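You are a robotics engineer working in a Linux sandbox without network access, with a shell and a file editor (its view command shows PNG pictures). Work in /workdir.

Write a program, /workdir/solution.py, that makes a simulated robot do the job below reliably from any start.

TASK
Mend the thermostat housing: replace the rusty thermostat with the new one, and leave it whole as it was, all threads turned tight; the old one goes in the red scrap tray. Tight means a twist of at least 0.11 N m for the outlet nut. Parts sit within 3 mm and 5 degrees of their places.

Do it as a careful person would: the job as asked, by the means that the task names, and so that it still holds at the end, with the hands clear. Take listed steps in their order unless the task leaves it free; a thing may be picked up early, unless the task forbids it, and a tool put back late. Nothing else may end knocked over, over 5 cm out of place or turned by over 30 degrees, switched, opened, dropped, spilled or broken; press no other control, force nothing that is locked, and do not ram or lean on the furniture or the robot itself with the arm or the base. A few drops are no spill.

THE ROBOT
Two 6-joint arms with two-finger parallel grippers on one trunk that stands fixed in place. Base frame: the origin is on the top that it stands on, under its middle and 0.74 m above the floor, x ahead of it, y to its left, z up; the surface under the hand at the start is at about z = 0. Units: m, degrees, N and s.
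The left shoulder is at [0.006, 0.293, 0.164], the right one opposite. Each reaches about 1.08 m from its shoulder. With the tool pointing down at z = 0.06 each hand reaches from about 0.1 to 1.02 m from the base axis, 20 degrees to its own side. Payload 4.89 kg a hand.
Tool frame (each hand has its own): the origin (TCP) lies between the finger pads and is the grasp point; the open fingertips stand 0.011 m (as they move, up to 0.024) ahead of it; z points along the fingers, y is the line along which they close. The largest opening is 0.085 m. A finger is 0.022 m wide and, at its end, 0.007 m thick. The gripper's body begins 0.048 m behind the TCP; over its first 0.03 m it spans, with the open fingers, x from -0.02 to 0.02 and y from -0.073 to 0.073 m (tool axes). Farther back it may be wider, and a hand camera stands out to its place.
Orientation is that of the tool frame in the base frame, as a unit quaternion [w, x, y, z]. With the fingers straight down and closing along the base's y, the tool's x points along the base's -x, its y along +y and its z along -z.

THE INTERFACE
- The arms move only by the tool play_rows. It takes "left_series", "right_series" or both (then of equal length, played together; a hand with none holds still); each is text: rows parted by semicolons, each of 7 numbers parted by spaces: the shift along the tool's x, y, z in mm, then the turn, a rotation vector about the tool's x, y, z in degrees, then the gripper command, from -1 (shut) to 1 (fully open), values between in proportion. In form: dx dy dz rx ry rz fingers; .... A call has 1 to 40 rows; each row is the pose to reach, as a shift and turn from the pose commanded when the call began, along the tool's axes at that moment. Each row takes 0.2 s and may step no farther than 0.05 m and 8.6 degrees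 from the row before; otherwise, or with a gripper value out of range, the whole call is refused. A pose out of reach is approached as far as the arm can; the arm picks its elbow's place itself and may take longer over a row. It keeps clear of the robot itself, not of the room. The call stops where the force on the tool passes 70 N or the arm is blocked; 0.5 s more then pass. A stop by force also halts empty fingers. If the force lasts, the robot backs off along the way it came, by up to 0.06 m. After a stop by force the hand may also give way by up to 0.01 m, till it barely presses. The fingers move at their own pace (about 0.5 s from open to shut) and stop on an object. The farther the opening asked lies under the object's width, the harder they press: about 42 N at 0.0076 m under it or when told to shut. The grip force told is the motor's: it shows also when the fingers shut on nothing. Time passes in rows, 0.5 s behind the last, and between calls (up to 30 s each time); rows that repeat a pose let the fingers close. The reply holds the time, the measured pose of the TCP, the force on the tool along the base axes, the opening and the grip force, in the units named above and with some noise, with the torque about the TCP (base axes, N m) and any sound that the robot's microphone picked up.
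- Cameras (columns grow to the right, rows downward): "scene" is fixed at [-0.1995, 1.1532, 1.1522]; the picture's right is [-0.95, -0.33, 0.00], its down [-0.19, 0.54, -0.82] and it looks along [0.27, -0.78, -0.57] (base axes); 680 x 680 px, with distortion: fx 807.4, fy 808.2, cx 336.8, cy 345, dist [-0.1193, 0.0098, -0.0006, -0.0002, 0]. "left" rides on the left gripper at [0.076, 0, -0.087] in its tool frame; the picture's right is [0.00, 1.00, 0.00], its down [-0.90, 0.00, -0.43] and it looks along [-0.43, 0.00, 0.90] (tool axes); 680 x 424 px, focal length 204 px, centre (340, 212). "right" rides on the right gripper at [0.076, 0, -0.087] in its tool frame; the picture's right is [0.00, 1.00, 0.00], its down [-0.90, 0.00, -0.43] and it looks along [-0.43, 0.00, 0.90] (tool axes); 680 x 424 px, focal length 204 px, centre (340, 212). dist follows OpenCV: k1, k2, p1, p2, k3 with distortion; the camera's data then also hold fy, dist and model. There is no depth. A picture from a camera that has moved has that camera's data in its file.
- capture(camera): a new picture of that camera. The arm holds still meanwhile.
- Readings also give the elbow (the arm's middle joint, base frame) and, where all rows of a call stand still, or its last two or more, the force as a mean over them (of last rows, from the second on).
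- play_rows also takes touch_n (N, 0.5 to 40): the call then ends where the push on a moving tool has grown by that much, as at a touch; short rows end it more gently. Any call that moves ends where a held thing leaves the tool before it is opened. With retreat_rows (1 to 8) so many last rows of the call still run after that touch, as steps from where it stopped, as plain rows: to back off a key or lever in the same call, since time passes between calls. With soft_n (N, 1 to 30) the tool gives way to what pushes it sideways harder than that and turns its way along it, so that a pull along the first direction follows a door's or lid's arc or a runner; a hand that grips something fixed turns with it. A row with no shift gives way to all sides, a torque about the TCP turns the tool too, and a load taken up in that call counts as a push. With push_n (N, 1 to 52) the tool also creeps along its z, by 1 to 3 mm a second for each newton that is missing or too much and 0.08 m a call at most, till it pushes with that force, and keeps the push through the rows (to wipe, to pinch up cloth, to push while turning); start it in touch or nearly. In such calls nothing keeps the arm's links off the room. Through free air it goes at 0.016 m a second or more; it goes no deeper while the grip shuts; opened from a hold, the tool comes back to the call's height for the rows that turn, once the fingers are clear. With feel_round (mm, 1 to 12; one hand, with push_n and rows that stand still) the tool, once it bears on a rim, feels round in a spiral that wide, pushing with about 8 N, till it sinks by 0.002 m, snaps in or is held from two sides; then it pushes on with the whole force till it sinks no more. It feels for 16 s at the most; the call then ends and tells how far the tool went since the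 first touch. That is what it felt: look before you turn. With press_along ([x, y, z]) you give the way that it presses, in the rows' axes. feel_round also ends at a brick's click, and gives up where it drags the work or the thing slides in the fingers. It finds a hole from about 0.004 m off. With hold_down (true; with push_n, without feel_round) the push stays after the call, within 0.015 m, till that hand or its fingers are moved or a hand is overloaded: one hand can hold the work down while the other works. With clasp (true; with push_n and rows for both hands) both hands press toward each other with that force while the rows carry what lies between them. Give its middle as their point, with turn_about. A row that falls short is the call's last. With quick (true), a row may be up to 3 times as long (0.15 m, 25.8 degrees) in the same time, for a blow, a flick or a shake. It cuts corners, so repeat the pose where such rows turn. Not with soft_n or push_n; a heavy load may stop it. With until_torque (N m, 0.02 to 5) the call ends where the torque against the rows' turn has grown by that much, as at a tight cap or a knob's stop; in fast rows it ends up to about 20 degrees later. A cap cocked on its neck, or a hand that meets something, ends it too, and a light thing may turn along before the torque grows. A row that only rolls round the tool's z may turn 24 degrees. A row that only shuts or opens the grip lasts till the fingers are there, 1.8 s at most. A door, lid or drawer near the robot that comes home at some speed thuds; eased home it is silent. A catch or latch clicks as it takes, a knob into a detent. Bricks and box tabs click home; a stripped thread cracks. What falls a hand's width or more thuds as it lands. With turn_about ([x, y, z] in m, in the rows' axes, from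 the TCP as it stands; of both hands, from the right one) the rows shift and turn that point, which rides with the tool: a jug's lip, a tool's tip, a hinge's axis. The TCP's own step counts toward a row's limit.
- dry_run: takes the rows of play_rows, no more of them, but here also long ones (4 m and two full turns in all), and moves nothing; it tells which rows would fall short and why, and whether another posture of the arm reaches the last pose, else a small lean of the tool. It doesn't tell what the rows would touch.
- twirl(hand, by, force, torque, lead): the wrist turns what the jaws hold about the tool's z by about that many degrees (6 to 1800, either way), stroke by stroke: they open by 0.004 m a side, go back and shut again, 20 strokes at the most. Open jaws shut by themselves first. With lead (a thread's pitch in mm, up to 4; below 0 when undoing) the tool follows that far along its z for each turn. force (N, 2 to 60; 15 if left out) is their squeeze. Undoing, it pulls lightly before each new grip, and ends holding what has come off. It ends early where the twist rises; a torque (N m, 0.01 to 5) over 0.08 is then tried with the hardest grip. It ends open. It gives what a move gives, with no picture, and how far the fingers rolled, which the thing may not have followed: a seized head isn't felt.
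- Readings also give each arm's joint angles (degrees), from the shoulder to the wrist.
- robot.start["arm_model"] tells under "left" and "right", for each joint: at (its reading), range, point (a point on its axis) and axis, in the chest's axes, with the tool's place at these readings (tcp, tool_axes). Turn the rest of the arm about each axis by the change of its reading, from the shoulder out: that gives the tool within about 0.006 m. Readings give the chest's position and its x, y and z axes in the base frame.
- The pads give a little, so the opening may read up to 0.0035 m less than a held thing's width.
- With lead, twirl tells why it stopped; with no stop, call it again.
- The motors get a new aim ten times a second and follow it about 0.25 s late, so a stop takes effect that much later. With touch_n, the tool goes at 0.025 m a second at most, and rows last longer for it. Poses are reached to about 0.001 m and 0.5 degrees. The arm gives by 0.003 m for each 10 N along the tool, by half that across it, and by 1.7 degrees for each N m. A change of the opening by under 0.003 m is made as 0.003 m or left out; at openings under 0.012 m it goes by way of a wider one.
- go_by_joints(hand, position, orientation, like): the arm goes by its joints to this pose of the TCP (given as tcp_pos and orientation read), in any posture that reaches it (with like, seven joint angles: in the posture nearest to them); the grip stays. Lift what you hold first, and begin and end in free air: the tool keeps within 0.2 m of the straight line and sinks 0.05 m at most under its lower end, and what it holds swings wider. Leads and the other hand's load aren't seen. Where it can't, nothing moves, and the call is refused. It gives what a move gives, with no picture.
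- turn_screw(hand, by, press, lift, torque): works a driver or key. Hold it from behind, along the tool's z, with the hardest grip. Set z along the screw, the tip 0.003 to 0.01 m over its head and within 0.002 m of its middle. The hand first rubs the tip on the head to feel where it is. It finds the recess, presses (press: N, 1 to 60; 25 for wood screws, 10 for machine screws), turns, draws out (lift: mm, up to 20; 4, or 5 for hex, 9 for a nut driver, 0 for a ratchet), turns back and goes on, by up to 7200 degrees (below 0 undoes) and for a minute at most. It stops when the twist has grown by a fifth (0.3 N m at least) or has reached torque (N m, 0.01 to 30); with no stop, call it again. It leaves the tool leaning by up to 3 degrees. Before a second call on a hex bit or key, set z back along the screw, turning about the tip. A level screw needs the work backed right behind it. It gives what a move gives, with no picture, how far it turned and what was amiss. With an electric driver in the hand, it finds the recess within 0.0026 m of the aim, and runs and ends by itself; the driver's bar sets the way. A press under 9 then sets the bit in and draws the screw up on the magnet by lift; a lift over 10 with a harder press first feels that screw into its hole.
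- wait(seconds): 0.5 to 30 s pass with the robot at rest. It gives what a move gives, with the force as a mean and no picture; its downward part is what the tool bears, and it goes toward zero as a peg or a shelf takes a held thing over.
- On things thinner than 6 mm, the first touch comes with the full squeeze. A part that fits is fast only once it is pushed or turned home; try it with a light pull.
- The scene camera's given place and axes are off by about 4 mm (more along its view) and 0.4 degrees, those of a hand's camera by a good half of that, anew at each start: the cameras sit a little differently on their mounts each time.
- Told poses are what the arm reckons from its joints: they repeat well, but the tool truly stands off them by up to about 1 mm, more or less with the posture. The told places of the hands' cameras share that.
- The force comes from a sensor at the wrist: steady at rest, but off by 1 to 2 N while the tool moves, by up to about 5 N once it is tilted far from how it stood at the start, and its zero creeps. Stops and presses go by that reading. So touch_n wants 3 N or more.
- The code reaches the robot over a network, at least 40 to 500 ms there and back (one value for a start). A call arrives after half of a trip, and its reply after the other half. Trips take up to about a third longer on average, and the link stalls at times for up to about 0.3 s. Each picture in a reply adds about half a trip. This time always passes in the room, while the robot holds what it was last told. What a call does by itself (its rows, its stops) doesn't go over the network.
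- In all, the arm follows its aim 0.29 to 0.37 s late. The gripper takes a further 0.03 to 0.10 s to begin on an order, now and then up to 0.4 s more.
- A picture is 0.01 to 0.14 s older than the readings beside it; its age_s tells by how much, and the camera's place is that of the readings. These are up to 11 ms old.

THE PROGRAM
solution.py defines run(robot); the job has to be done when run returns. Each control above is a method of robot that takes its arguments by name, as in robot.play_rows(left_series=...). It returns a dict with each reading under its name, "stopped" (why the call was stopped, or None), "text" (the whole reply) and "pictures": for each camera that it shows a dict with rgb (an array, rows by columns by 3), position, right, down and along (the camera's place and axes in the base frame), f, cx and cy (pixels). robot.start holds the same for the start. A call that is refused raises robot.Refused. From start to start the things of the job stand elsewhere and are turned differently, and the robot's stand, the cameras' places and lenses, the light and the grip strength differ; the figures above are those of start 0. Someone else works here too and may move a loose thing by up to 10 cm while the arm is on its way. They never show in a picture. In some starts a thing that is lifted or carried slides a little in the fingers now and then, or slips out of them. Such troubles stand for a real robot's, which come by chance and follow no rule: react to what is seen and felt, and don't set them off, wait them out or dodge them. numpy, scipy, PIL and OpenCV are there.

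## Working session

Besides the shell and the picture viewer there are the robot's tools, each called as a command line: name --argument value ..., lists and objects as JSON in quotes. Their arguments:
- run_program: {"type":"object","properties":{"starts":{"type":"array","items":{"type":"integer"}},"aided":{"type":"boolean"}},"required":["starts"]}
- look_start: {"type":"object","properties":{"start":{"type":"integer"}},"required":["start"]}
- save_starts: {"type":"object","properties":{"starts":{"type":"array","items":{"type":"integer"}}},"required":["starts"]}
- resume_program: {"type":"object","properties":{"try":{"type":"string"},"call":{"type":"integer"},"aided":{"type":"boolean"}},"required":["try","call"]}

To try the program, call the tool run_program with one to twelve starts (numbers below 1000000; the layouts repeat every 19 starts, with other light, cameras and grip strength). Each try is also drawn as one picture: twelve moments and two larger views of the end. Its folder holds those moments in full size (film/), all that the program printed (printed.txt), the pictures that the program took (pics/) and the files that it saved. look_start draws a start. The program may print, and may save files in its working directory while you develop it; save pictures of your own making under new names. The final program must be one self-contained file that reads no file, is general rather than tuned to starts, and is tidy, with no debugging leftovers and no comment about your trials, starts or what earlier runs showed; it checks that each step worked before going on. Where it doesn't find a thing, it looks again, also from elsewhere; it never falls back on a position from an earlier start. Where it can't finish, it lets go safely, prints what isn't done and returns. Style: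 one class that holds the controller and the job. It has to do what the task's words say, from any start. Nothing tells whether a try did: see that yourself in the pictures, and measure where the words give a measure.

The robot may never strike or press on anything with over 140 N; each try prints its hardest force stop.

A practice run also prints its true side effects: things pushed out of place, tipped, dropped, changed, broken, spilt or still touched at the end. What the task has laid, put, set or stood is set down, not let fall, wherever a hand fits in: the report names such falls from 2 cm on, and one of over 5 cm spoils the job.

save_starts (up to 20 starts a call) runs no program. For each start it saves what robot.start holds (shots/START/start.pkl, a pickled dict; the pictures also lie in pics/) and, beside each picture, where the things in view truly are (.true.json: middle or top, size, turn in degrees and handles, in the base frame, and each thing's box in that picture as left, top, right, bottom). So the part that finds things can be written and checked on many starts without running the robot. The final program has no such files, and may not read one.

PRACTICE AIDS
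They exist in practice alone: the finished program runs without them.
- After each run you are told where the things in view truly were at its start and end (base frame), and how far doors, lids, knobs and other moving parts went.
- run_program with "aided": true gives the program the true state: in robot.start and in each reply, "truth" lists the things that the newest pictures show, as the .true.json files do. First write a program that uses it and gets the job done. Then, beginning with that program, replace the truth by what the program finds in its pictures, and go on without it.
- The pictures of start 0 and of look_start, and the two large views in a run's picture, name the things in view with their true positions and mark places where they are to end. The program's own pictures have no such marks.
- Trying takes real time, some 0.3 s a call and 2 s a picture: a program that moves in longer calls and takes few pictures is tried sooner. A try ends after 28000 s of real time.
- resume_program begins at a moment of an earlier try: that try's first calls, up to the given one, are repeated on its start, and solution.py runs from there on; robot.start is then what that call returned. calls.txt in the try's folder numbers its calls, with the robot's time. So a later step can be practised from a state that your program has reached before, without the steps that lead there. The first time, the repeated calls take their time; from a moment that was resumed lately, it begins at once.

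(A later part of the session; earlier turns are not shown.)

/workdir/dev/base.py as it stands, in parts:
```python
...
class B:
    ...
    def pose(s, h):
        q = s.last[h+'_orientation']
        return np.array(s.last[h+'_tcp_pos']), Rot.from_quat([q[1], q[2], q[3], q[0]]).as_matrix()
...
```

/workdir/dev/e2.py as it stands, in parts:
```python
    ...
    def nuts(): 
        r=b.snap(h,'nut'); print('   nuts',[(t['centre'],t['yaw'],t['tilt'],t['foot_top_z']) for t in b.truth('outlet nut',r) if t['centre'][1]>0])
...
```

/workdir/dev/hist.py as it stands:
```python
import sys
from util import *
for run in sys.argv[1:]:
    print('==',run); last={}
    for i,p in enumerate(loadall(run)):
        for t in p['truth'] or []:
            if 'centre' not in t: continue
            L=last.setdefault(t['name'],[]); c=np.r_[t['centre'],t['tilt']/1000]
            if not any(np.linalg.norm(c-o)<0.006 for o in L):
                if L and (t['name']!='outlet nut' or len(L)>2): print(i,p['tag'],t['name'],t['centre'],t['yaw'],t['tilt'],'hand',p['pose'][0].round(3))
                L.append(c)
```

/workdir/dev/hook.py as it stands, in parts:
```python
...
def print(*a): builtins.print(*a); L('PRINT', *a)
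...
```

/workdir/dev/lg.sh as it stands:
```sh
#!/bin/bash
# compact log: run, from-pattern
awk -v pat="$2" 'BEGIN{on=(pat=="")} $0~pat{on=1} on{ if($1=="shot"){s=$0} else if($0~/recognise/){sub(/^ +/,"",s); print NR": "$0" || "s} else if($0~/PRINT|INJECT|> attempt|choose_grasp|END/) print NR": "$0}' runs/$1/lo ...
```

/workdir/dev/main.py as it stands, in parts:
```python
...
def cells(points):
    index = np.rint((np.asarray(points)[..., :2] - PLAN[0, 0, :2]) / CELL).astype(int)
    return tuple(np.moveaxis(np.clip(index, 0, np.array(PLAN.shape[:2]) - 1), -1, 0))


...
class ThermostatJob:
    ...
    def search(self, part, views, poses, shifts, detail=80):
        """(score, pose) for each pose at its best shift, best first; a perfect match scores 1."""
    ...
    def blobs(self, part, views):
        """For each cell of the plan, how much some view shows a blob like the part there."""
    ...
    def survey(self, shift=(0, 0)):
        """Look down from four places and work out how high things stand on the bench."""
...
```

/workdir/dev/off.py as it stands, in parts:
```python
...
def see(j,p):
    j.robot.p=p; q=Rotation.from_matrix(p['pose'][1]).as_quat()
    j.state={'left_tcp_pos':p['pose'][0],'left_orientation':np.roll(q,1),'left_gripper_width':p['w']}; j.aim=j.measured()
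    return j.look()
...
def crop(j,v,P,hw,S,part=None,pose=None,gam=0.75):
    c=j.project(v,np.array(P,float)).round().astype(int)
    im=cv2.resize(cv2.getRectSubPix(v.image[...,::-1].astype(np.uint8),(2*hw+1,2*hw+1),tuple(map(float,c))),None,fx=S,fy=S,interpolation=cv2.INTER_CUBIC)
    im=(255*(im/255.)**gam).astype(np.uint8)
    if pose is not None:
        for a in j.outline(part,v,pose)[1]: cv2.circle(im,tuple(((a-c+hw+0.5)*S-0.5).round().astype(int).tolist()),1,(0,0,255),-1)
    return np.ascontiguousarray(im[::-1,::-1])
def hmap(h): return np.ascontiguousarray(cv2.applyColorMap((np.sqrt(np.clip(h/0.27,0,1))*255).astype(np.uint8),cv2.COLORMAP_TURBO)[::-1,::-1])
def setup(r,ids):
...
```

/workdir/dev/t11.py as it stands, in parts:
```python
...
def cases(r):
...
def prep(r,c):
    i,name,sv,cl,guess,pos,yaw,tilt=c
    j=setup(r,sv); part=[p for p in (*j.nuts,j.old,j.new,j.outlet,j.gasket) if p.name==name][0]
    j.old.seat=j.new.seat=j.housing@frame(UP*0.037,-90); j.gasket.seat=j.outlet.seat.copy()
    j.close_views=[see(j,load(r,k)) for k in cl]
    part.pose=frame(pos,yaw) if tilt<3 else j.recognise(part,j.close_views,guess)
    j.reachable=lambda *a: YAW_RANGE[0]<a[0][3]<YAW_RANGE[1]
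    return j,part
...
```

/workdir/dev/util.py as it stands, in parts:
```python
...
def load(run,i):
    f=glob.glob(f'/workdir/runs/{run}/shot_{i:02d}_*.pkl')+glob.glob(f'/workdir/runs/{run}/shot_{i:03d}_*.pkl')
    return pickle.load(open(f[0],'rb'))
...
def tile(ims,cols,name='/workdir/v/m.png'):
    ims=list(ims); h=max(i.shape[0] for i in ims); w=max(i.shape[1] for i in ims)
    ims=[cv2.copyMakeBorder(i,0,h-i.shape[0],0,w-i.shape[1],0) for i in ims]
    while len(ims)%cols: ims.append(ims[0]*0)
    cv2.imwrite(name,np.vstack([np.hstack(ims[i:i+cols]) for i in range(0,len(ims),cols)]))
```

View /workdir/v/m.png

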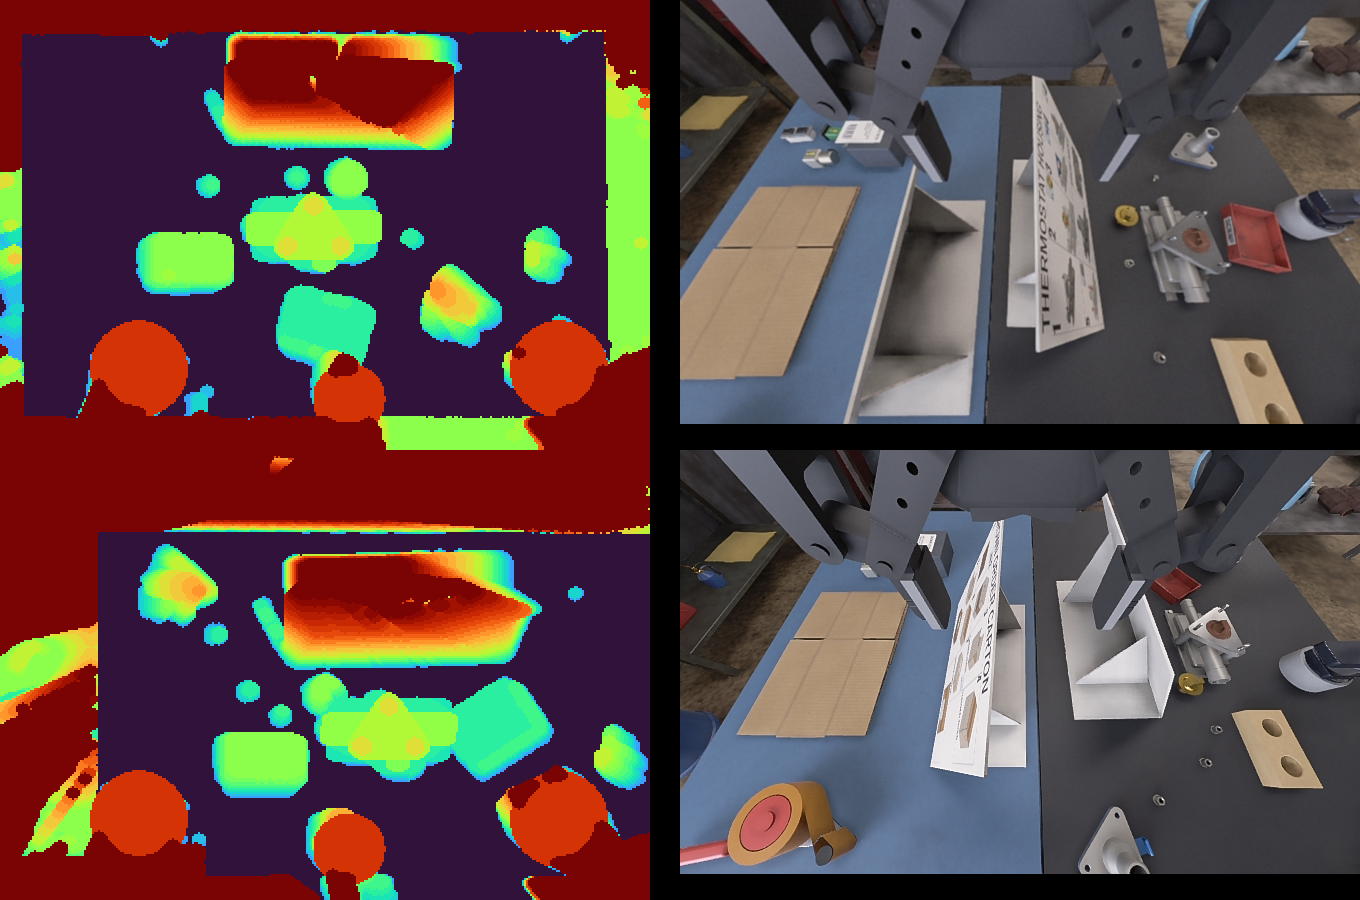

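run_program --starts '[19,22,24,29,30,33,34,36]' --aided true

```text
start 19: the program ran to its end; ended at 717 s after 268 calls; force stops 0; side effects: wj stat outlet is still touched; picture: runs/020_start19/film.png
truly, at the start (base frame, m): new thermostat middle [0.447, -0.027, 0.026], turned -93.0 degrees; outlet gasket middle [0.335, -0.03, 0.077], turned -90.0 degrees; water outlet middle [0.346, -0.03, 0.109], turned -90.0 degrees; outlet nut middle [0.386, -0.03, 0.086], turned -90.0 degrees; outlet nut middle [0.306, 0.023, 0.086], turned -90.0 degrees; outlet nut middle [0.306, -0.083, 0.086], turned -90.0 degrees; rusty thermostat middle [0.33, -0.03, 0.063], turned -90.0 degrees; leaflet middle [0.613, -0.059, 0.133], turned -90.0 degrees
truly, at the end (base frame, m): new thermostat middle [0.447, -0.027, 0.026], turned -93.0 degrees; outlet gasket middle [0.338, -0.026, 0.245], turned -48.0 degrees; water outlet middle [0.359, -0.019, 0.271], turned -48.0 degrees; outlet nut middle [0.399, -0.316, 0.008], turned 54.0 degrees; outlet nut middle [0.189, 0.087, 0.006], turned -59.0 degrees; outlet nut middle [0.284, -0.249, 0.006], turned -121.0 degrees; red scrap tray top [0.147, -0.08, 0.004], turned 108.0 degrees; leaflet middle [0.613, -0.059, 0.133], turned -90.0 degrees; red scrap tray middle [0.147, -0.08, 0.014], turned 108.0 degrees; thermostat stand middle [0.28, 0.22, 0.017], turned -90.0 degrees
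Trouble: the far nut slipped out of the fingers
Trouble: injected slide; the commanded pose is now the measured one
Trouble: there is no free place for the outlet
Trouble: there is no free place for the outlet
Trouble: there is no free place for the outlet
Trouble: there is no free place for the outlet
Trouble: there is no free place for the outlet
Not done: take off the outlet; take off the gasket; put the rusty thermostat in the scrap tray; fit the new thermostat; lay the left nut ready; lay the far nut ready; lay the right nut ready; put the gasket and the outlet back; screw the left nut on tight; screw the far nut on tight; screw the right nut on tight

start 22: the program ran to its end; ended at 2855 s after 1310 calls; force stops 0; side effects: none; picture: runs/020_start22/film.png
truly, at the start (base frame, m): new thermostat middle [0.164, -0.017, 0.026], turned -48.0 degrees; outlet gasket middle [0.285, -0.03, 0.077], turned -90.0 degrees; water outlet middle [0.296, -0.03, 0.109], turned -90.0 degrees; outlet nut middle [0.336, -0.03, 0.086], turned -90.0 degrees; outlet nut middle [0.256, 0.023, 0.086], turned -90.0 degrees; outlet nut middle [0.256, -0.083, 0.086], turned -90.0 degrees; red scrap tray top [0.234, -0.282, 0.004], turned -82.0 degrees; leaflet middle [0.487, -0.096, 0.133], turned -90.0 degrees; leaflet middle [0.826, 0.05, 0.133], turned 90.0 degrees
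truly, at the end (base frame, m): new thermostat middle [0.28, -0.031, 0.063], turned 90.0 degrees; outlet gasket middle [0.286, -0.03, 0.077], turned -90.0 degrees; water outlet middle [0.296, -0.03, 0.109], turned -90.0 degrees; outlet nut middle [0.336, -0.03, 0.086], turned -131.0 degrees; outlet nut middle [0.256, 0.023, 0.086], turned -76.0 degrees; outlet nut middle [0.256, -0.083, 0.086], turned -9.0 degrees; rusty thermostat middle [0.234, -0.281, 0.03], turned -90.0 degrees; red scrap tray top [0.234, -0.282, 0.004], turned -82.0 degrees; leaflet middle [0.487, -0.096, 0.133], turned -90.0 degrees; thermostat stand middle [0.23, 0.22, 0.017], turned -90.0 degrees; red scrap tray middle [0.234, -0.282, 0.014], turned -82.0 degrees
Trouble: the far nut slipped out of the fingers
Trouble: the outlet slipped out of the fingers
Trouble: the outlet slipped out of the fingers
Trouble: the left nut slipped out of the fingers
Trouble: the far nut slipped out of the fingers
The job is done.

start 24: the program ran to its end; ended at 2140 s after 1124 calls; force stops 0; side effects: none; picture: runs/020_start24/film.png
truly, at the start (base frame, m): new thermostat middle [0.199, 0.055, 0.026], turned -74.0 degrees; outlet gasket middle [0.335, 0.07, 0.077], turned -90.0 degrees; water outlet middle [0.346, 0.07, 0.109], turned -90.0 degrees; outlet nut middle [0.386, 0.07, 0.086], turned -90.0 degrees; outlet nut middle [0.306, 0.123, 0.086], turned -90.0 degrees; outlet nut middle [0.306, 0.017, 0.086], turned -90.0 degrees; red scrap tray top [0.381, -0.221, 0.004], turned -76.0 degrees; leaflet middle [0.558, 0.128, 0.133], turned -103.0 degrees; red scrap tray middle [0.381, -0.221, 0.014], turned -76.0 degrees
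truly, at the end (base frame, m): new thermostat middle [0.331, 0.07, 0.063], turned -91.0 degrees; outlet gasket middle [0.335, 0.07, 0.077], turned -90.0 degrees; water outlet middle [0.345, 0.07, 0.109], turned -90.0 degrees; outlet nut middle [0.386, 0.07, 0.086], turned -8.0 degrees; outlet nut middle [0.306, 0.123, 0.086], turned -74.0 degrees; outlet nut middle [0.306, 0.017, 0.086], turned 118.0 degrees; rusty thermostat middle [0.381, -0.222, 0.03], turned -90.0 degrees; red scrap tray top [0.381, -0.221, 0.004], turned -76.0 degrees; leaflet middle [0.566, 0.122, 0.133], turned -101.0 degrees; thermostat stand middle [0.28, 0.32, 0.017], turned -90.0 degrees; red scrap tray middle [0.381, -0.221, 0.014], turned -76.0 degrees
Trouble: the left nut slipped out of the fingers
Trouble: the far nut slipped out of the fingers
Trouble: the right nut slipped out of the fingers
Trouble: the arm fell short of its aim
Trouble: the arm fell short of its aim
Trouble: the right nut slipped out of the fingers
The job is done.

start 29: the program ran to its end; ended at 2591 s after 1529 calls; force stops 0; side effects: none; picture: runs/020_start29/film.png
truly, at the start (base frame, m): new thermostat middle [0.296, 0.202, 0.026], turned 2.0 degrees; outlet gasket middle [0.335, 0.07, 0.077], turned -90.0 degrees; water outlet middle [0.346, 0.07, 0.109], turned -90.0 degrees; outlet nut middle [0.386, 0.07, 0.086], turned -90.0 degrees; outlet nut middle [0.306, 0.123, 0.086], turned -90.0 degrees; outlet nut middle [0.306, 0.017, 0.086], turned -90.0 degrees; red scrap tray top [0.234, -0.123, 0.004], turned -62.0 degrees; leaflet middle [0.58, 0.084, 0.133], turned -96.0 degrees
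truly, at the end (base frame, m): new thermostat middle [0.331, 0.069, 0.063], turned 90.0 degrees; outlet gasket middle [0.48, -0.246, 0.009], turned -60.0 degrees; water outlet middle [0.491, 0.492, 0.038], turned -75.0 degrees; outlet nut middle [0.284, -0.28, 0.006], turned -120.0 degrees; outlet nut middle [0.172, 0.104, 0.006], turned -60.0 degrees; outlet nut middle [0.258, 0.049, 0.008], turned -78.0 degrees; rusty thermostat middle [0.147, -0.018, 0.03], turned -122.0 degrees; red scrap tray top [0.145, -0.025, 0.004], turned -93.0 degrees; leaflet middle [0.58, 0.084, 0.133], turned -96.0 degrees; red scrap tray middle [0.145, -0.025, 0.014], turned -93.0 degrees; thermostat stand middle [0.28, 0.32, 0.017], turned -90.0 degrees
Trouble: the far nut slipped out of the fingers
Trouble: the right nut slipped out of the fingers
Trouble: the outlet slipped out of the fingers
Trouble: the rusty thermostat slipped out of the fingers
Trouble: the fingers missed the new thermostat
Trouble: the far nut slipped out of the fingers
Trouble: the fingers met something over the right nut
Trouble: the fingers met something over the right nut
Trouble: the fingers met something over the right nut
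Trouble: the fingers met something over the right nut
Trouble: the fingers met something over the right nut
Not done: lay the right nut ready; put the gasket and the outlet back; screw the left nut on tight; screw the far nut on tight; screw the right nut on tight

start 30: the program ran to its end; ended at 2074 s after 1098 calls; force stops 0; side effects: none; picture: runs/020_start30/film.png
truly, at the start (base frame, m): new thermostat middle [0.103, 0.198, 0.026], turned 1.0 degrees; outlet gasket middle [0.285, -0.03, 0.077], turned -90.0 degrees; water outlet middle [0.296, -0.03, 0.109], turned -90.0 degrees; outlet nut middle [0.336, -0.03, 0.086], turned -90.0 degrees; outlet nut middle [0.256, 0.023, 0.086], turned -90.0 degrees; outlet nut middle [0.256, -0.083, 0.086], turned -90.0 degrees; red scrap tray top [0.21, -0.336, 0.004], turned -70.0 degrees; leaflet middle [0.557, -0.062, 0.133], turned -93.0 degrees; leaflet middle [0.826, 0.05, 0.133], turned 90.0 degrees
truly, at the end (base frame, m): new thermostat middle [0.28, -0.031, 0.063], turned -90.0 degrees; outlet gasket middle [0.286, -0.031, 0.077], turned -90.0 degrees; water outlet middle [0.296, -0.031, 0.109], turned -90.0 degrees; outlet nut middle [0.336, -0.03, 0.086], turned -7.0 degrees; outlet nut middle [0.256, 0.023, 0.086], turned -72.0 degrees; outlet nut middle [0.256, -0.083, 0.086], turned -4.0 degrees; rusty thermostat middle [0.21, -0.335, 0.03], turned -90.0 degrees; red scrap tray top [0.21, -0.336, 0.004], turned -70.0 degrees; leaflet middle [0.557, -0.062, 0.133], turned -93.0 degrees; thermostat stand middle [0.23, 0.22, 0.017], turned -90.0 degrees; red scrap tray middle [0.21, -0.336, 0.014], turned -70.0 degrees
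Trouble: the left nut slipped out of the fingers
Trouble: the outlet slipped out of the fingers
Trouble: the outlet slipped out of the fingers
The job is done.

start 33: the program ran to its end; ended at 3000 s after 1726 calls; force stops 0; side effects: none; picture: runs/020_start33/film.png
truly, at the start (base frame, m): new thermostat middle [0.169, 0.004, 0.026], turned 36.0 degrees; outlet gasket middle [0.335, 0.07, 0.077], turned -90.0 degrees; water outlet middle [0.346, 0.07, 0.109], turned -90.0 degrees; outlet nut middle [0.386, 0.07, 0.086], turned -90.0 degrees; outlet nut middle [0.306, 0.123, 0.086], turned -90.0 degrees; outlet nut middle [0.306, 0.017, 0.086], turned -90.0 degrees; red scrap tray top [0.22, -0.157, 0.004], turned -70.0 degrees; leaflet middle [0.542, 0.165, 0.133], turned -86.0 degrees
truly, at the end (base frame, m): new thermostat middle [0.33, 0.07, 0.063], turned -90.0 degrees; outlet gasket middle [0.335, 0.069, 0.077], turned -90.0 degrees; water outlet middle [0.346, 0.07, 0.109], turned -90.0 degrees; outlet nut middle [0.386, 0.07, 0.086], turned -57.0 degrees; outlet nut middle [0.306, 0.123, 0.086], turned -63.0 degrees; outlet nut middle [0.306, 0.017, 0.086], turned 11.0 degrees; rusty thermostat middle [0.219, -0.156, 0.03], turned -90.0 degrees; red scrap tray top [0.22, -0.157, 0.004], turned -70.0 degrees; leaflet middle [0.547, 0.167, 0.133], turned -84.0 degrees; thermostat stand middle [0.28, 0.32, 0.017], turned -90.0 degrees; red scrap tray middle [0.22, -0.157, 0.014], turned -70.0 degrees
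Trouble: the far nut slipped out of the fingers
Trouble: the outlet slipped out of the fingers
Trouble: the rusty thermostat slipped out of the fingers
Trouble: the arm fell short of its aim
Trouble: the arm fell short of its aim
Trouble: injected slide; the commanded pose is now the measured one
The job is done.

start 34: the program ran to its end; ended at 715 s after 273 calls; force stops 0; side effects: wj stat outlet is still touched; picture: runs/020_start34/film.png
truly, at the start (base frame, m): new thermostat middle [0.347, 0.136, 0.026], turned 154.0 degrees; outlet gasket middle [0.285, 0.02, 0.077], turned -90.0 degrees; water outlet middle [0.296, 0.02, 0.109], turned -90.0 degrees; outlet nut middle [0.336, 0.02, 0.086], turned -90.0 degrees; outlet nut middle [0.256, 0.073, 0.086], turned -90.0 degrees; outlet nut middle [0.256, -0.033, 0.086], turned -90.0 degrees; red scrap tray top [0.127, -0.114, 0.004], turned -109.0 degrees; leaflet middle [0.523, -0.001, 0.133], turned -94.0 degrees; leaflet middle [0.826, 0.1, 0.133], turned 90.0 degrees
truly, at the end (base frame, m): new thermostat middle [0.347, 0.136, 0.026], turned 154.0 degrees; outlet gasket middle [0.289, 0.024, 0.245], turned -48.0 degrees; water outlet middle [0.31, 0.031, 0.271], turned -48.0 degrees; outlet nut middle [0.364, -0.296, 0.006], turned -89.0 degrees; outlet nut middle [0.172, 0.104, 0.006], turned -61.0 degrees; outlet nut middle [0.294, -0.227, 0.006], turned -119.0 degrees; rusty thermostat middle [0.28, 0.02, 0.063], turned -90.0 degrees; red scrap tray top [0.127, -0.114, 0.004], turned -109.0 degrees; leaflet middle [0.523, -0.001, 0.133], turned -94.0 degrees; red scrap tray middle [0.127, -0.114, 0.014], turned -109.0 degrees; thermostat stand middle [0.23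, 0.27, 0.017], turned -90.0 degrees
Trouble: the right nut slipped out of the fingers
Trouble: the outlet slipped out of the fingers
Trouble: there is no free place for the outlet
Trouble: there is no free place for the outlet
Trouble: there is no free place for the outlet
Trouble: there is no free place for the outlet
Trouble: there is no free place for the outlet
Not done: take off the outlet; take off the gasket; put the rusty thermostat in the scrap tray; fit the new thermostat; lay the left nut ready; lay the far nut ready; lay the right nut ready; put the gasket and the outlet back; screw the left nut on tight; screw the far nut on tight; screw the right nut on tight

start 36: the program ran to its end; ended at 2327 s after 1328 calls; force stops 0; side effects: none; picture: runs/020_start36/film.png
truly, at the start (base frame, m): new thermostat middle [0.375, 0.231, 0.026], turned -36.0 degrees; outlet gasket middle [0.335, 0.07, 0.077], turned -90.0 degrees; water outlet middle [0.346, 0.07, 0.109], turned -90.0 degrees; outlet nut middle [0.386, 0.07, 0.086], turned -90.0 degrees; outlet nut middle [0.306, 0.123, 0.086], turned -90.0 degrees; outlet nut middle [0.306, 0.017, 0.086], turned -90.0 degrees; rusty thermostat middle [0.33, 0.07, 0.063], turned -90.0 degrees; leaflet middle [0.602, 0.032, 0.133], turned -85.0 degrees; thermostat stand middle [0.28, 0.32, 0.017], turned -90.0 degrees
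truly, at the end (base frame, m): new thermostat middle [0.33, 0.07, 0.063], turned 90.0 degrees; outlet gasket middle [0.335, 0.07, 0.077], turned -90.0 degrees; water outlet middle [0.345, 0.07, 0.109], turned -90.0 degrees; outlet nut middle [0.386, 0.07, 0.086], turned -8.0 degrees; outlet nut middle [0.306, 0.123, 0.086], turned -75.0 degrees; outlet nut middle [0.306, 0.017, 0.086], turned 53.0 degrees; rusty thermostat middle [0.146, -0.144, 0.03], turned -90.0 degrees; red scrap tray top [0.145, -0.145, 0.004], turned -123.0 degrees; leaflet middle [0.602, 0.032, 0.133], turned -85.0 degrees; thermostat stand middle [0.28, 0.32, 0.017], turned -90.0 degrees; red scrap tray middle [0.145, -0.145, 0.014], turned -123.0 degrees
Trouble: the right nut slipped out of the fingers
Trouble: the outlet slipped out of the fingers
Trouble: the right nut slipped out of the fingers
The job is done.
```

```bash
cd /workdir; for r in 24 33; do grep -n -m2 -B7 "fell short" runs/020_start$r/log.txt | sed -E 's/ +/ /g; s/left hand out of reach, approached as far as the arm can//; s/\(1 is at the shoulder\)//' | cut -c1-200; echo; done; cd dev; python hist.py 020_start24 020_start33 020_start36 | grep -i "leaflet\|tray" | cut -c1-400; grep -m1 -B6 "no free place" ../runs/020_start34/log.txt | sed -E 's/ +/ /g'| cut -c1-200
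```

```text
691- > fly [ 0.5396 -0.2016 0.094 59.7845 0. ] 0.0260 t 958.2
692- . 960.9 3 [ 0.5395 -0.2015 0.1631] [-140. 0.] F [0.8, -1.0, -0.1] Mz -0.05 w 0.0847 0.0 
693- . 965.7 20 [ 0.5396 -0.2016 0.1629] [-40.2 -0. ] F [-0.3, -0.4, -0.4] Mz -0.05 w 0.0264 0.1 
694- . 970.4 20 [ 0.5397 -0.2017 0.1627] [59.6 -0.1] F [-0.4, -1.3, -0.3] Mz -0.05 w 0.0264 0.1 
695- . 972.0 4 [ 0.5395 -0.2013 0.0937] [59.6 0.4] F [0.2, -1.3, 0.1] Mz -0.04 w 0.0264 0.0 
696- . 975.3 13 [ 0.5421 -0.2037 0.0742] [59.6 0.2] F [0.4, -1.5, -0.1] Mz -0.03 w 0.0264 0.0 touch_n the left forearm leant on something, up to 49 N hardest press of base, trunk or arm so far: 49 N
697- . 976.6 2 [ 0.5415 -0.2032 0.0757] [59.6 0.2] F [-1.0, 0.0, 8.0] Mz -0.03 w 0.0 18.2 the left forearm leant on something, up to 50 N hardest press of base, trunk or arm so far: 50 N
698: PRINT Trouble: the arm fell short of its aim
699- > free_hand t 976.6
700- . 980.0 2 [ 0.5412 -0.2042 0.0752] [59.9 -0.2] F [-1.5, -1.8, 7.7] Mz -0.06 w 0.0079 0.0 the left forearm leant on something, up to 42 N hardest press of base, trunk or arm so far: 50 N
701- . 984.0 16 [ 0.54 -0.2017 0.103 ] [60. 0.] F [-0.1, -1.1, -0.2] Mz -0.06 w 0.0079 0.2 touch_n the left forearm leant on something, up to 40 N hardest press of base, trunk or arm so far: 50 N
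702: PRINT Trouble: the arm fell short of its aim

1242- refine new thermostat (view,view,view) <[ 0.515 -0.1916 0.0404] y129.4 t126.0> True = (0.1193,<[ 0.5142 -0.1913 0.0402] y133.9 t126.6>)
1243- refine new thermostat (view,view,view) <[ 0.5117 -0.1937 0.0404] y102.8 t126.0> True = (0.0680,<[ 0.5117 -0.1931 0.0395] y103.4 t125.2>)
1244- recognise new thermostat (view,view,view) [ 0.5 -0.2299 0. ] = None
1245- > survey t 1495.4
1246- > fly [ 0.45 -0.2 0.35 0. -25.5 ] 0.0850 t 1495.4
1247- . 1502.8 2 [ 0.4999 -0.2293 0.1181] [-139.8 0.3] F [-0.7, -0.1, 0.2] Mz 0.01 w 0.0853 0.0 
1248- . 1507.9 28 [ 0.4562 -0.2032 0.3152] [-20.5 -21.3] F [-0.5, -1.2, 1.4] Mz -0.05 w 0.0853 0.0 : row 21 (row 21: joint 3 at its end ; short by 0.006 m and 3.0 degrees)
1249: PRINT Trouble: the arm fell short of its aim
--
1507- reachable [ 0.4763 -0.2559 0.0376 -90. -55. ] 0.0000 = False
1508- free_spot = [ 0.4723 -0.255 0.0376 -120. -55. ]
1509- > set_down [ 0.4723 -0.255 0.0376 -120. -55. ] t 1730.9
1510- > fly [ 0.4723 -0.255 0.0926 -120. -55. ] 0.0000 t 1730.9
1511- . 1733.0 2 [ 0.3488 -0.2514 0.0474] [-192.9 0.2] F [-1.2, -0.1, -0.3] Mz 0.01 w 0.0508 33.4 
1512- . 1737.7 19 [ 0.4719 -0.253 0.0925] [-120.4 -54.6] F [-4.5, -1.0, 2.8] Mz -0.41 w 0.0508 33.7 
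1513- . 1738.8 30 [ 0.4719 -0.2531 0.0926] [-120.4 -54.6] F [-4.7, -0.9, 2.7] Mz -0.44 w 0.0508 33.9 touch_n : row 1 (row 1: joint 3 at its end ; short by 0.003 m and 1.0 degrees)
1514: PRINT Trouble: the arm fell short of its aim

1 survey leaflet [0.876, 0.15, 0.133] 90.0 0 hand [0.69 0.12 0.38]
95 inspect leaflet [0.566, 0.122, 0.133] -101.0 0 hand [0.331 0.07  0.145]
1 survey leaflet [0.876, 0.15, 0.133] 90.0 0 hand [0.69 0.12 0.38]
1 survey leaflet [0.876, 0.15, 0.133] 90.0 0 hand [0.69 0.12 0.38]
153 inspect red scrap tray [0.145, -0.145, 0.014] -123.0 0 hand [ 0.474 -0.25   0.062]
 choose_grasp outlet = [-30. 0.] pen0.00 w0.034 rel0
 > fly [ 0.4249 0.4091 0.1061 -29.9654 0. ] 0.0600 t 675.0
 . 683.7 22 [0.4247 0.409 0.1057] [-29.8 -0.1] F [-0.5, 0.2, 0.5] Mz 0.04 w 0.06 0.1 
 . 688.0 17 [0.4244 0.4093 0.0664] [-29.9 -0.1] F [-0.4, -0.2, 0.4] Mz 0.03 w 0.06 0.0 touch_n 
 . 689.9 2 [0.4244 0.4092 0.0665] [-29.9 0.1] F [-0.6, -0.6, 2.0] Mz 0.08 w 0.0336 39.0 
 . 691.7 4 [0.4241 0.4091 0.0759] [-29.9 0.1] F [-0.7, -0.3, -2.4] Mz 0.02 w 0.0336 39.9 touch_n 
 PRINT Trouble: there is no free place for the outlet
```

```bash
cd /workdir/dev; cat > a.py <<'E'
from t11 import *
ims=[]
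for r in ('020_start34',):
    c=list(cases(r))[-1]; j,part=prep(r,c); ims+=[cv2.resize(hmap(j.heights),None,fx=2,fy=2,interpolation=0)]
r='020_start29'; c=list(cases(r))[-1]; j,part=prep(r,c)
ims+=[np.hstack([crop(j,v,part.pose[:3,3],55,3) for v in j.close_views[:2]])]
tile(ims,2)
E
python a.py; ./lg.sh 2>/dev/null; cd ..; dev/lg.sh 020_start29 "gather_nut right" | grep "choose\|recog"; grep -B1 "met something" runs/020_start29/log.txt | grep " F "| sed -E 's/ +/ /g'| cut -c1-120
```

```text
1846: recognise right nut [ 0.2373 -0.0349 0. ] = <[ 0.2339 -0.0386 0.0088] y-51.6 t97.6> || shot 239 outlet nut [0.258, 0.049, 0.008] -78.0 92
1856: choose_grasp right nut = [-51. 0.] pen0.12 w0.017 rel45
1907: recognise right nut [ 0.2339 -0.0386 0. ] = <[ 0.2366 -0.036 0.0081] y-49.8 t92.1> || shot 246 rusty th [0.234, -0.123, 0.03] -90.0 0
1909: choose_grasp right nut = [30. 0.] pen0.30 w0.015 rel0
1962: recognise right nut [ 0.2366 -0.036 0. ] = <[ 0.2346 -0.0367 0.0077] y-45.7 t93.1> || shot 253 rusty th [0.234, -0.123, 0.03] -90.0 0
1964: choose_grasp right nut = [-105. 0.] pen0.30 w0.018 rel0
2015: recognise right nut [ 0.2346 -0.0367 0. ] = <[ 0.2357 -0.0405 0.0073] y-44.5 t97.2> || shot 260 rusty th [0.234, -0.123, 0.03] -90.0 0
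2017: choose_grasp right nut = [0. 0.] pen0.30 w0.019 rel0
2075: recognise right nut [0.1864 0.0457 0. ] = <[0.1796 0.0332 0.009 ] y84.5 t107.7> || shot 267 outlet nut [0.172, 0.104, 0.006] -60.0 0
2077: choose_grasp right nut = [-95. 15.] pen0.06 w0.017 rel-55
2126: recognise right nut [0.1796 0.0332 0. ] = <[0.1825 0.0337 0.0085] y74.5 t103.7> || shot 274 rusty th [0.147, -0.018, 0.03] -122.0 0
2128: choose_grasp right nut = [15. 0.] pen0.30 w0.017 rel0
 . 2282.1 13 [ 0.235 -0.0395 0.0518] [-51.4 -0. ] F [-0.3, 0.5, 2.1] Mz -0.02 w 0.0272 0.1 touch_n STOP
 . 2341.9 13 [ 0.2404 -0.0408 0.052 ] [30.1 -0.2] F [-1.0, 1.2, 2.2] Mz -0.01 w 0.0248 0.1 touch_n STOP
 . 2394.7 14 [ 0.2388 -0.0406 0.052 ] [-105. -0.2] F [-1.0, 0.8, 1.8] Mz -0.04 w 0.028 0.1 touch_n STOP
 . 2518.3 14 [0.1806 0.0391 0.0536] [-95.2 15. ] F [-1.5, 1.1, 1.6] Mz 0.01 w 0.0272 0.0 touch_n STOP
 . 2579.4 27 [0.1839 0.0396 0.0517] [14.9 -0.2] F [-0.6, 1.1, 0.9] Mz -0.01 w 0.0272 0.0 touch_n STOP
```

View /workdir/v/m.png

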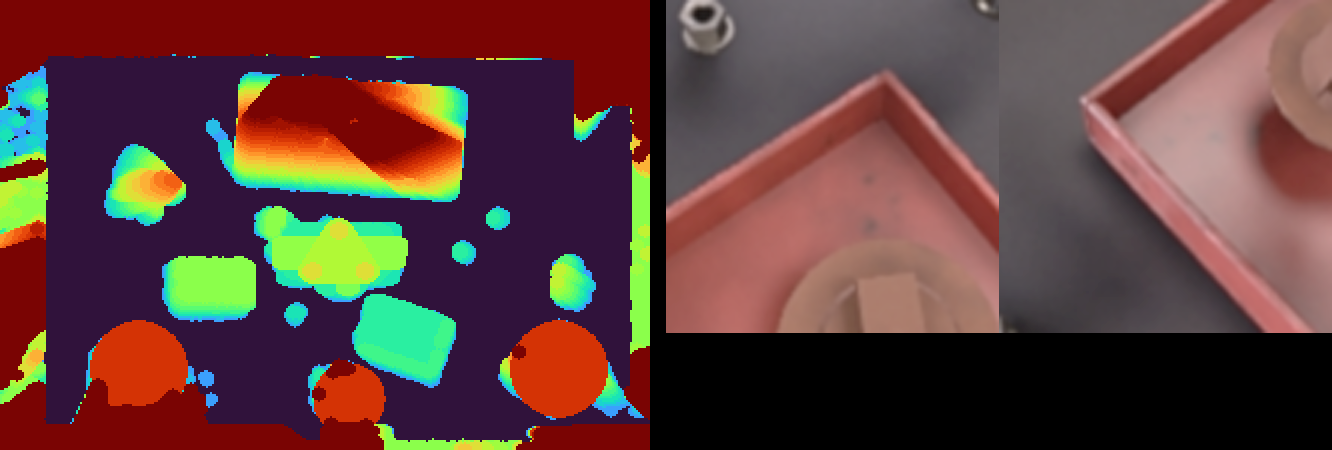

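```bash
cd /workdir/dev; cat > t12.py <<'E'
from t11 import *
# raw scores of recognitions, true or false
out=[]
for r in sys.argv[1:]:
    L=open(f'/workdir/runs/{r}/log.txt').read().split('\n'); shots=[]; refs=[]
    for i,l in enumerate(L):
        w=l.split()
        if not w: continue
        if w[:2]==['>','inspect']: shots=[];refs=[]
        elif w[0]=='shot': shots.append(int(w[1]))
        elif w[0]=='refine':
            m=re.search(r'= \((.*),<\[(.*?)\] y(.*) t(.*)>',l); refs.append((float(m[1]),np.array(m[2].split(),float),float(m[4])))
        elif w[0]=='recognise' and 'nut' in l:
            T=[t for k in shots for t in load(r,k)['truth'] if t['name']=='outlet nut']
            ly=[x for x in refs if 60<x[2]<130]
            if not ly: continue
            s,p,t=max(ly,key=lambda x:x[0]); up=max(x[0] for x in refs if not 60<x[2]<130)
            n=min(T,key=lambda t:norm(t['centre']-p)) if T else None
            true=n is not None and norm(n['centre']-p)<0.012
            out.append((true and n['tilt'],s,up,len(shots),r,i))
for tag,f in (('true lying',lambda o:o[0] is not False and 60<o[0]<130),('true other',lambda o:o[0] is not False and not 60<o[0]<130),('false',lambda o:o[0] is False)):
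    print(tag,' '.join('%.2f/%.2f%s'%(o[1],o[2],'*'*(3-o[3])) for o in sorted(filter(f,out),key=lambda o:-o[1])))
E
python t12.py $(cd ../runs; ls -d 015_start20 017* 019* 020*); grep -m1 -B8 "no free place" ../runs/020_start19/log.txt | sed -E 's/ +/ /g'| cut -c1-150; cat > a.py <<'E'
from t11 import *
r='020_start19'; n=sorted(int(f.split('shot_')[1][:3]) for f in glob.glob(f'/workdir/runs/{r}/shot*survey.pkl'))[-4:]
j=setup(r,n); ims=[cv2.resize(hmap(j.heights),None,fx=2,fy=2,interpolation=0)]
r='020_start29'; c=list(cases(r))[-1]; j,part=prep(r,c)
ims+=[np.vstack([np.hstack([crop(j,v,[0.258,0.049,0.008],27,4) for v in vs]) for vs in (j.views[1:],j.close_views)])]
tile(ims,2)
E
python a.py
```

```text
true lying 0.43/0.31 0.43/0.29 0.42/0.31 0.41/0.31* 0.40/0.27 0.40/0.28 0.39/0.29 0.39/0.31 0.39/0.33 0.39/0.33 0.39/0.30 0.38/0.28 0.38/0.25 0.38/0.33 0.38/0.32 0.38/0.28 0.38/0.29 0.38/0.33 0.38/0.31 0.37/0.33 0.37/0.32 0.36/0.30 0.35/0.32 0.35/0.36 0.34/0.30 0.34/0.33 0.34/0.27 0.34/0.32 0.33/0.26 0.33/0.33 0.33/0.35 0.33/0.30 0.32/0.34 0.32/0.30 0.31/0.22 0.30/0.34 0.30/0.19 0.30/0.38* 0.29/0.33 0.27/0.20 0.24/0.20* 0.23/0.04* 0.20/0.15 0.18/0.24 0.13/0.14 0.11/0.03
true other 0.42/0.43 0.38/0.31 0.36/0.16 0.36/0.27 0.35/0.26 0.33/0.09 0.33/0.17 0.33/0.14 0.32/0.15 0.32/0.12 0.32/0.45 0.31/0.16 0.30/0.49 0.30/0.26 0.29/0.47 0.29/0.44 0.28/0.19 0.27/0.17 0.26/0.41 0.24/0.18 0.23/0.11 0.23/0.17 0.22/0.18 0.20/0.06 0.20/0.09 0.17/0.08 0.15/0.14 0.15/0.08 0.15/0.26 0.14/0.23 0.13/0.06 0.12/0.04 0.12/0.07 0.12/0.06 0.11/0.05 0.11/0.04 0.10/0.04 0.08/0.03 0.04/0.04 0.03/0.02 0.02/0.02
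false 
 recognise outlet (view,view,view) [ 0.476 0.328 -0. ] = <[ 0.4765 0.328 -0.0002] y14.7 t0.1>
 > pick_up outlet t 676.5
 choose_grasp outlet = [-30. 0.] pen0.00 w0.034 rel0
 > fly [ 0.4766 0.328 0.1064 -30.319 0. ] 0.0600 t 676.5
 . 685.3 22 [0.477 0.3282 0.1068] [-30.4 0. ] F [0.6, -0.3, 0.7] Mz -0.01 w 0.0605 0.1 
 . 689.8 17 [0.4769 0.3281 0.0662] [-30.4 0. ] F [0.9, -0.4, 0.7] Mz -0.01 w 0.0605 0.0 touch_n 
 . 691.6 2 [0.4768 0.3281 0.0663] [-30.4 0. ] F [0.3, -0.5, 0.4] Mz 0.0 w 0.0337 38.7 
 . 693.4 4 [0.4765 0.3281 0.0763] [-30.4 0. ] F [0.6, -0.4, -2.4] Mz -0.02 w 0.0337 38.7 touch_n 
 PRINT Trouble: there is no free place for the outlet
```

View /workdir/v/m.png

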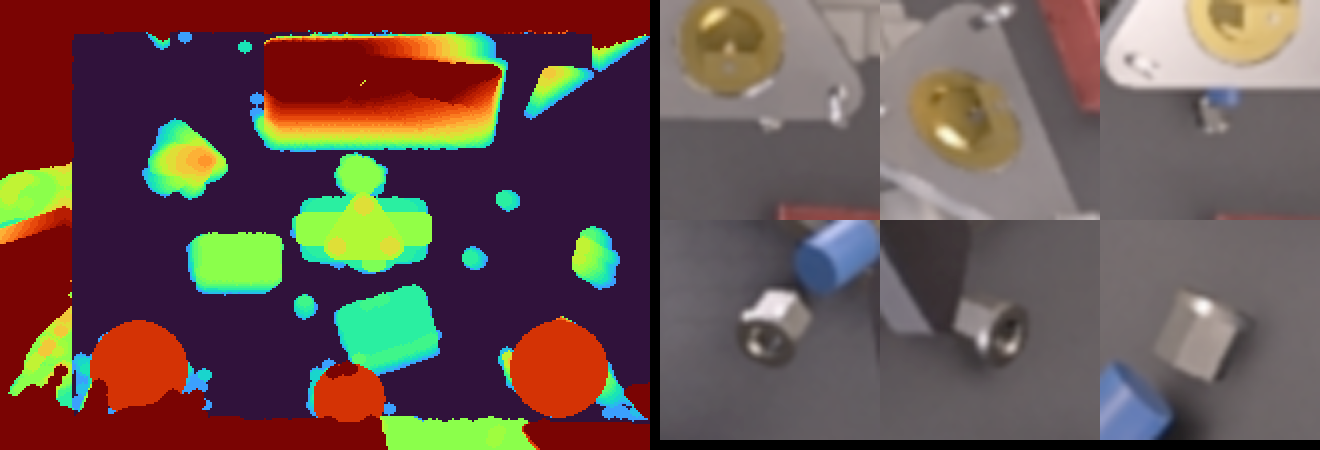

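```bash
cd /workdir/dev; cat > t12.py <<'E'
from t11 import *
out=[]
for r in sys.argv[1:]:
    L=open(f'/workdir/runs/{r}/log.txt').read().split('\n'); shots=[]; refs=[]; sv=[]
    for i,l in enumerate(L):
        w=l.split()
        if not w: continue
        if w[:2]==['>','inspect']: shots=[];refs=[]
        elif w[:2]==['>','survey']: shots=sv=[]
        elif w[:2]==['>','find_housing']: shots=[]
        elif w[0]=='shot': shots.append(int(w[1]))
        elif w[0]=='refine':
            m=re.search(r'= \((.*),<\[(.*?)\] y(.*) t(.*)>',l); refs.append((float(m[1]),np.array(m[2].split(),float),float(m[4])))
        elif w[0]=='recognise' and 'nut' in l:
            s,p,t=max(refs,key=lambda x:x[0]+0.13*(60<x[2]<130))
            if s+0.13*(60<t<130)<0.38 or p[2]>0.05 or (s>0.55 and i%3): continue
            T=[t for k in shots for t in load(r,k)['truth'] if t['name']=='outlet nut']
            n=min(T,key=lambda t:norm(t['centre']-p)) if T else None
            true=n is not None and norm(n['centre']-p)<0.0085
            j=setup(r,sv[:4 if int(r[:3])>17 else 3]); vs=[see(j,load(r,k)) for k in shots]
            b=ndimage.maximum_filter(j.blobs(j.nuts[0],vs),3)[cells(n['centre'] if true else p)]/len(vs)
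            out.append((bool(true),60<t<130,s,b,len(shots),r,i))
for tag,f in (('true lying',lambda o:o[0] and o[1]),('true other',lambda o:o[0] and not o[1]),('false',lambda o:not o[0])):
    print(tag,' '.join('%.2f/%.2f%s%s'%(o[2],o[3],'*'*(3-o[4]),'(%s:%d)'%(o[5][1:3]+o[5][-2:],o[6]) if tag=='false' or o[3]<0.1 else '') for o in sorted(filter(f,out),key=lambda o:-o[3])))
E
python t12.py $(cd ../runs; ls -d 015_start20 017* 019* 020*)
```

```text
true lying 0.36/0.30 0.40/0.29 0.43/0.28 0.39/0.28 0.35/0.27 0.33/0.27 0.33/0.27 0.43/0.27 0.35/0.27 0.34/0.27 0.42/0.27 0.38/0.26 0.34/0.26 0.39/0.26 0.30/0.26 0.33/0.26 0.37/0.26 0.32/0.25 0.38/0.25 0.37/0.25 0.39/0.24 0.38/0.24 0.32/0.24 0.38/0.24 0.39/0.23 0.38/0.22 0.34/0.22 0.38/0.22 0.38/0.21 0.40/0.21 0.33/0.19 0.38/0.18 0.39/0.17 0.41/0.16* 0.27/0.14 0.34/0.13 0.31/0.13
true other 0.78/0.27** 0.60/0.26 0.61/0.26 0.59/0.26 0.60/0.25 0.79/0.25 0.66/0.25 0.76/0.24 0.71/0.23 0.67/0.23 0.69/0.23 0.69/0.23 0.69/0.23 0.68/0.22 0.60/0.22 0.58/0.21** 0.66/0.20 0.68/0.20 0.65/0.18 0.60/0.18 0.68/0.17 0.71/0.15 0.70/0.14
false 0.30/0.24*(2029:1516) 0.30/0.17(1724:276) 0.29/0.17(1724:318) 0.38/0.14(1520:964) 0.30/0.12(1520:1094) 0.35/0.12(1520:1029) 0.27/0.10(2033:234) 0.42/0.10(1520:899) 0.36/0.09(1520:837) 0.33/0.03(2029:2074) 0.33/0.02(2029:2125) 0.32/0.01(2029:385) 0.28/0.00(1724:865) 0.33/0.00(2029:1845) 0.32/0.00(2029:1906) 0.36/0.00(2029:1961) 0.31/0.00(2029:2014)
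```

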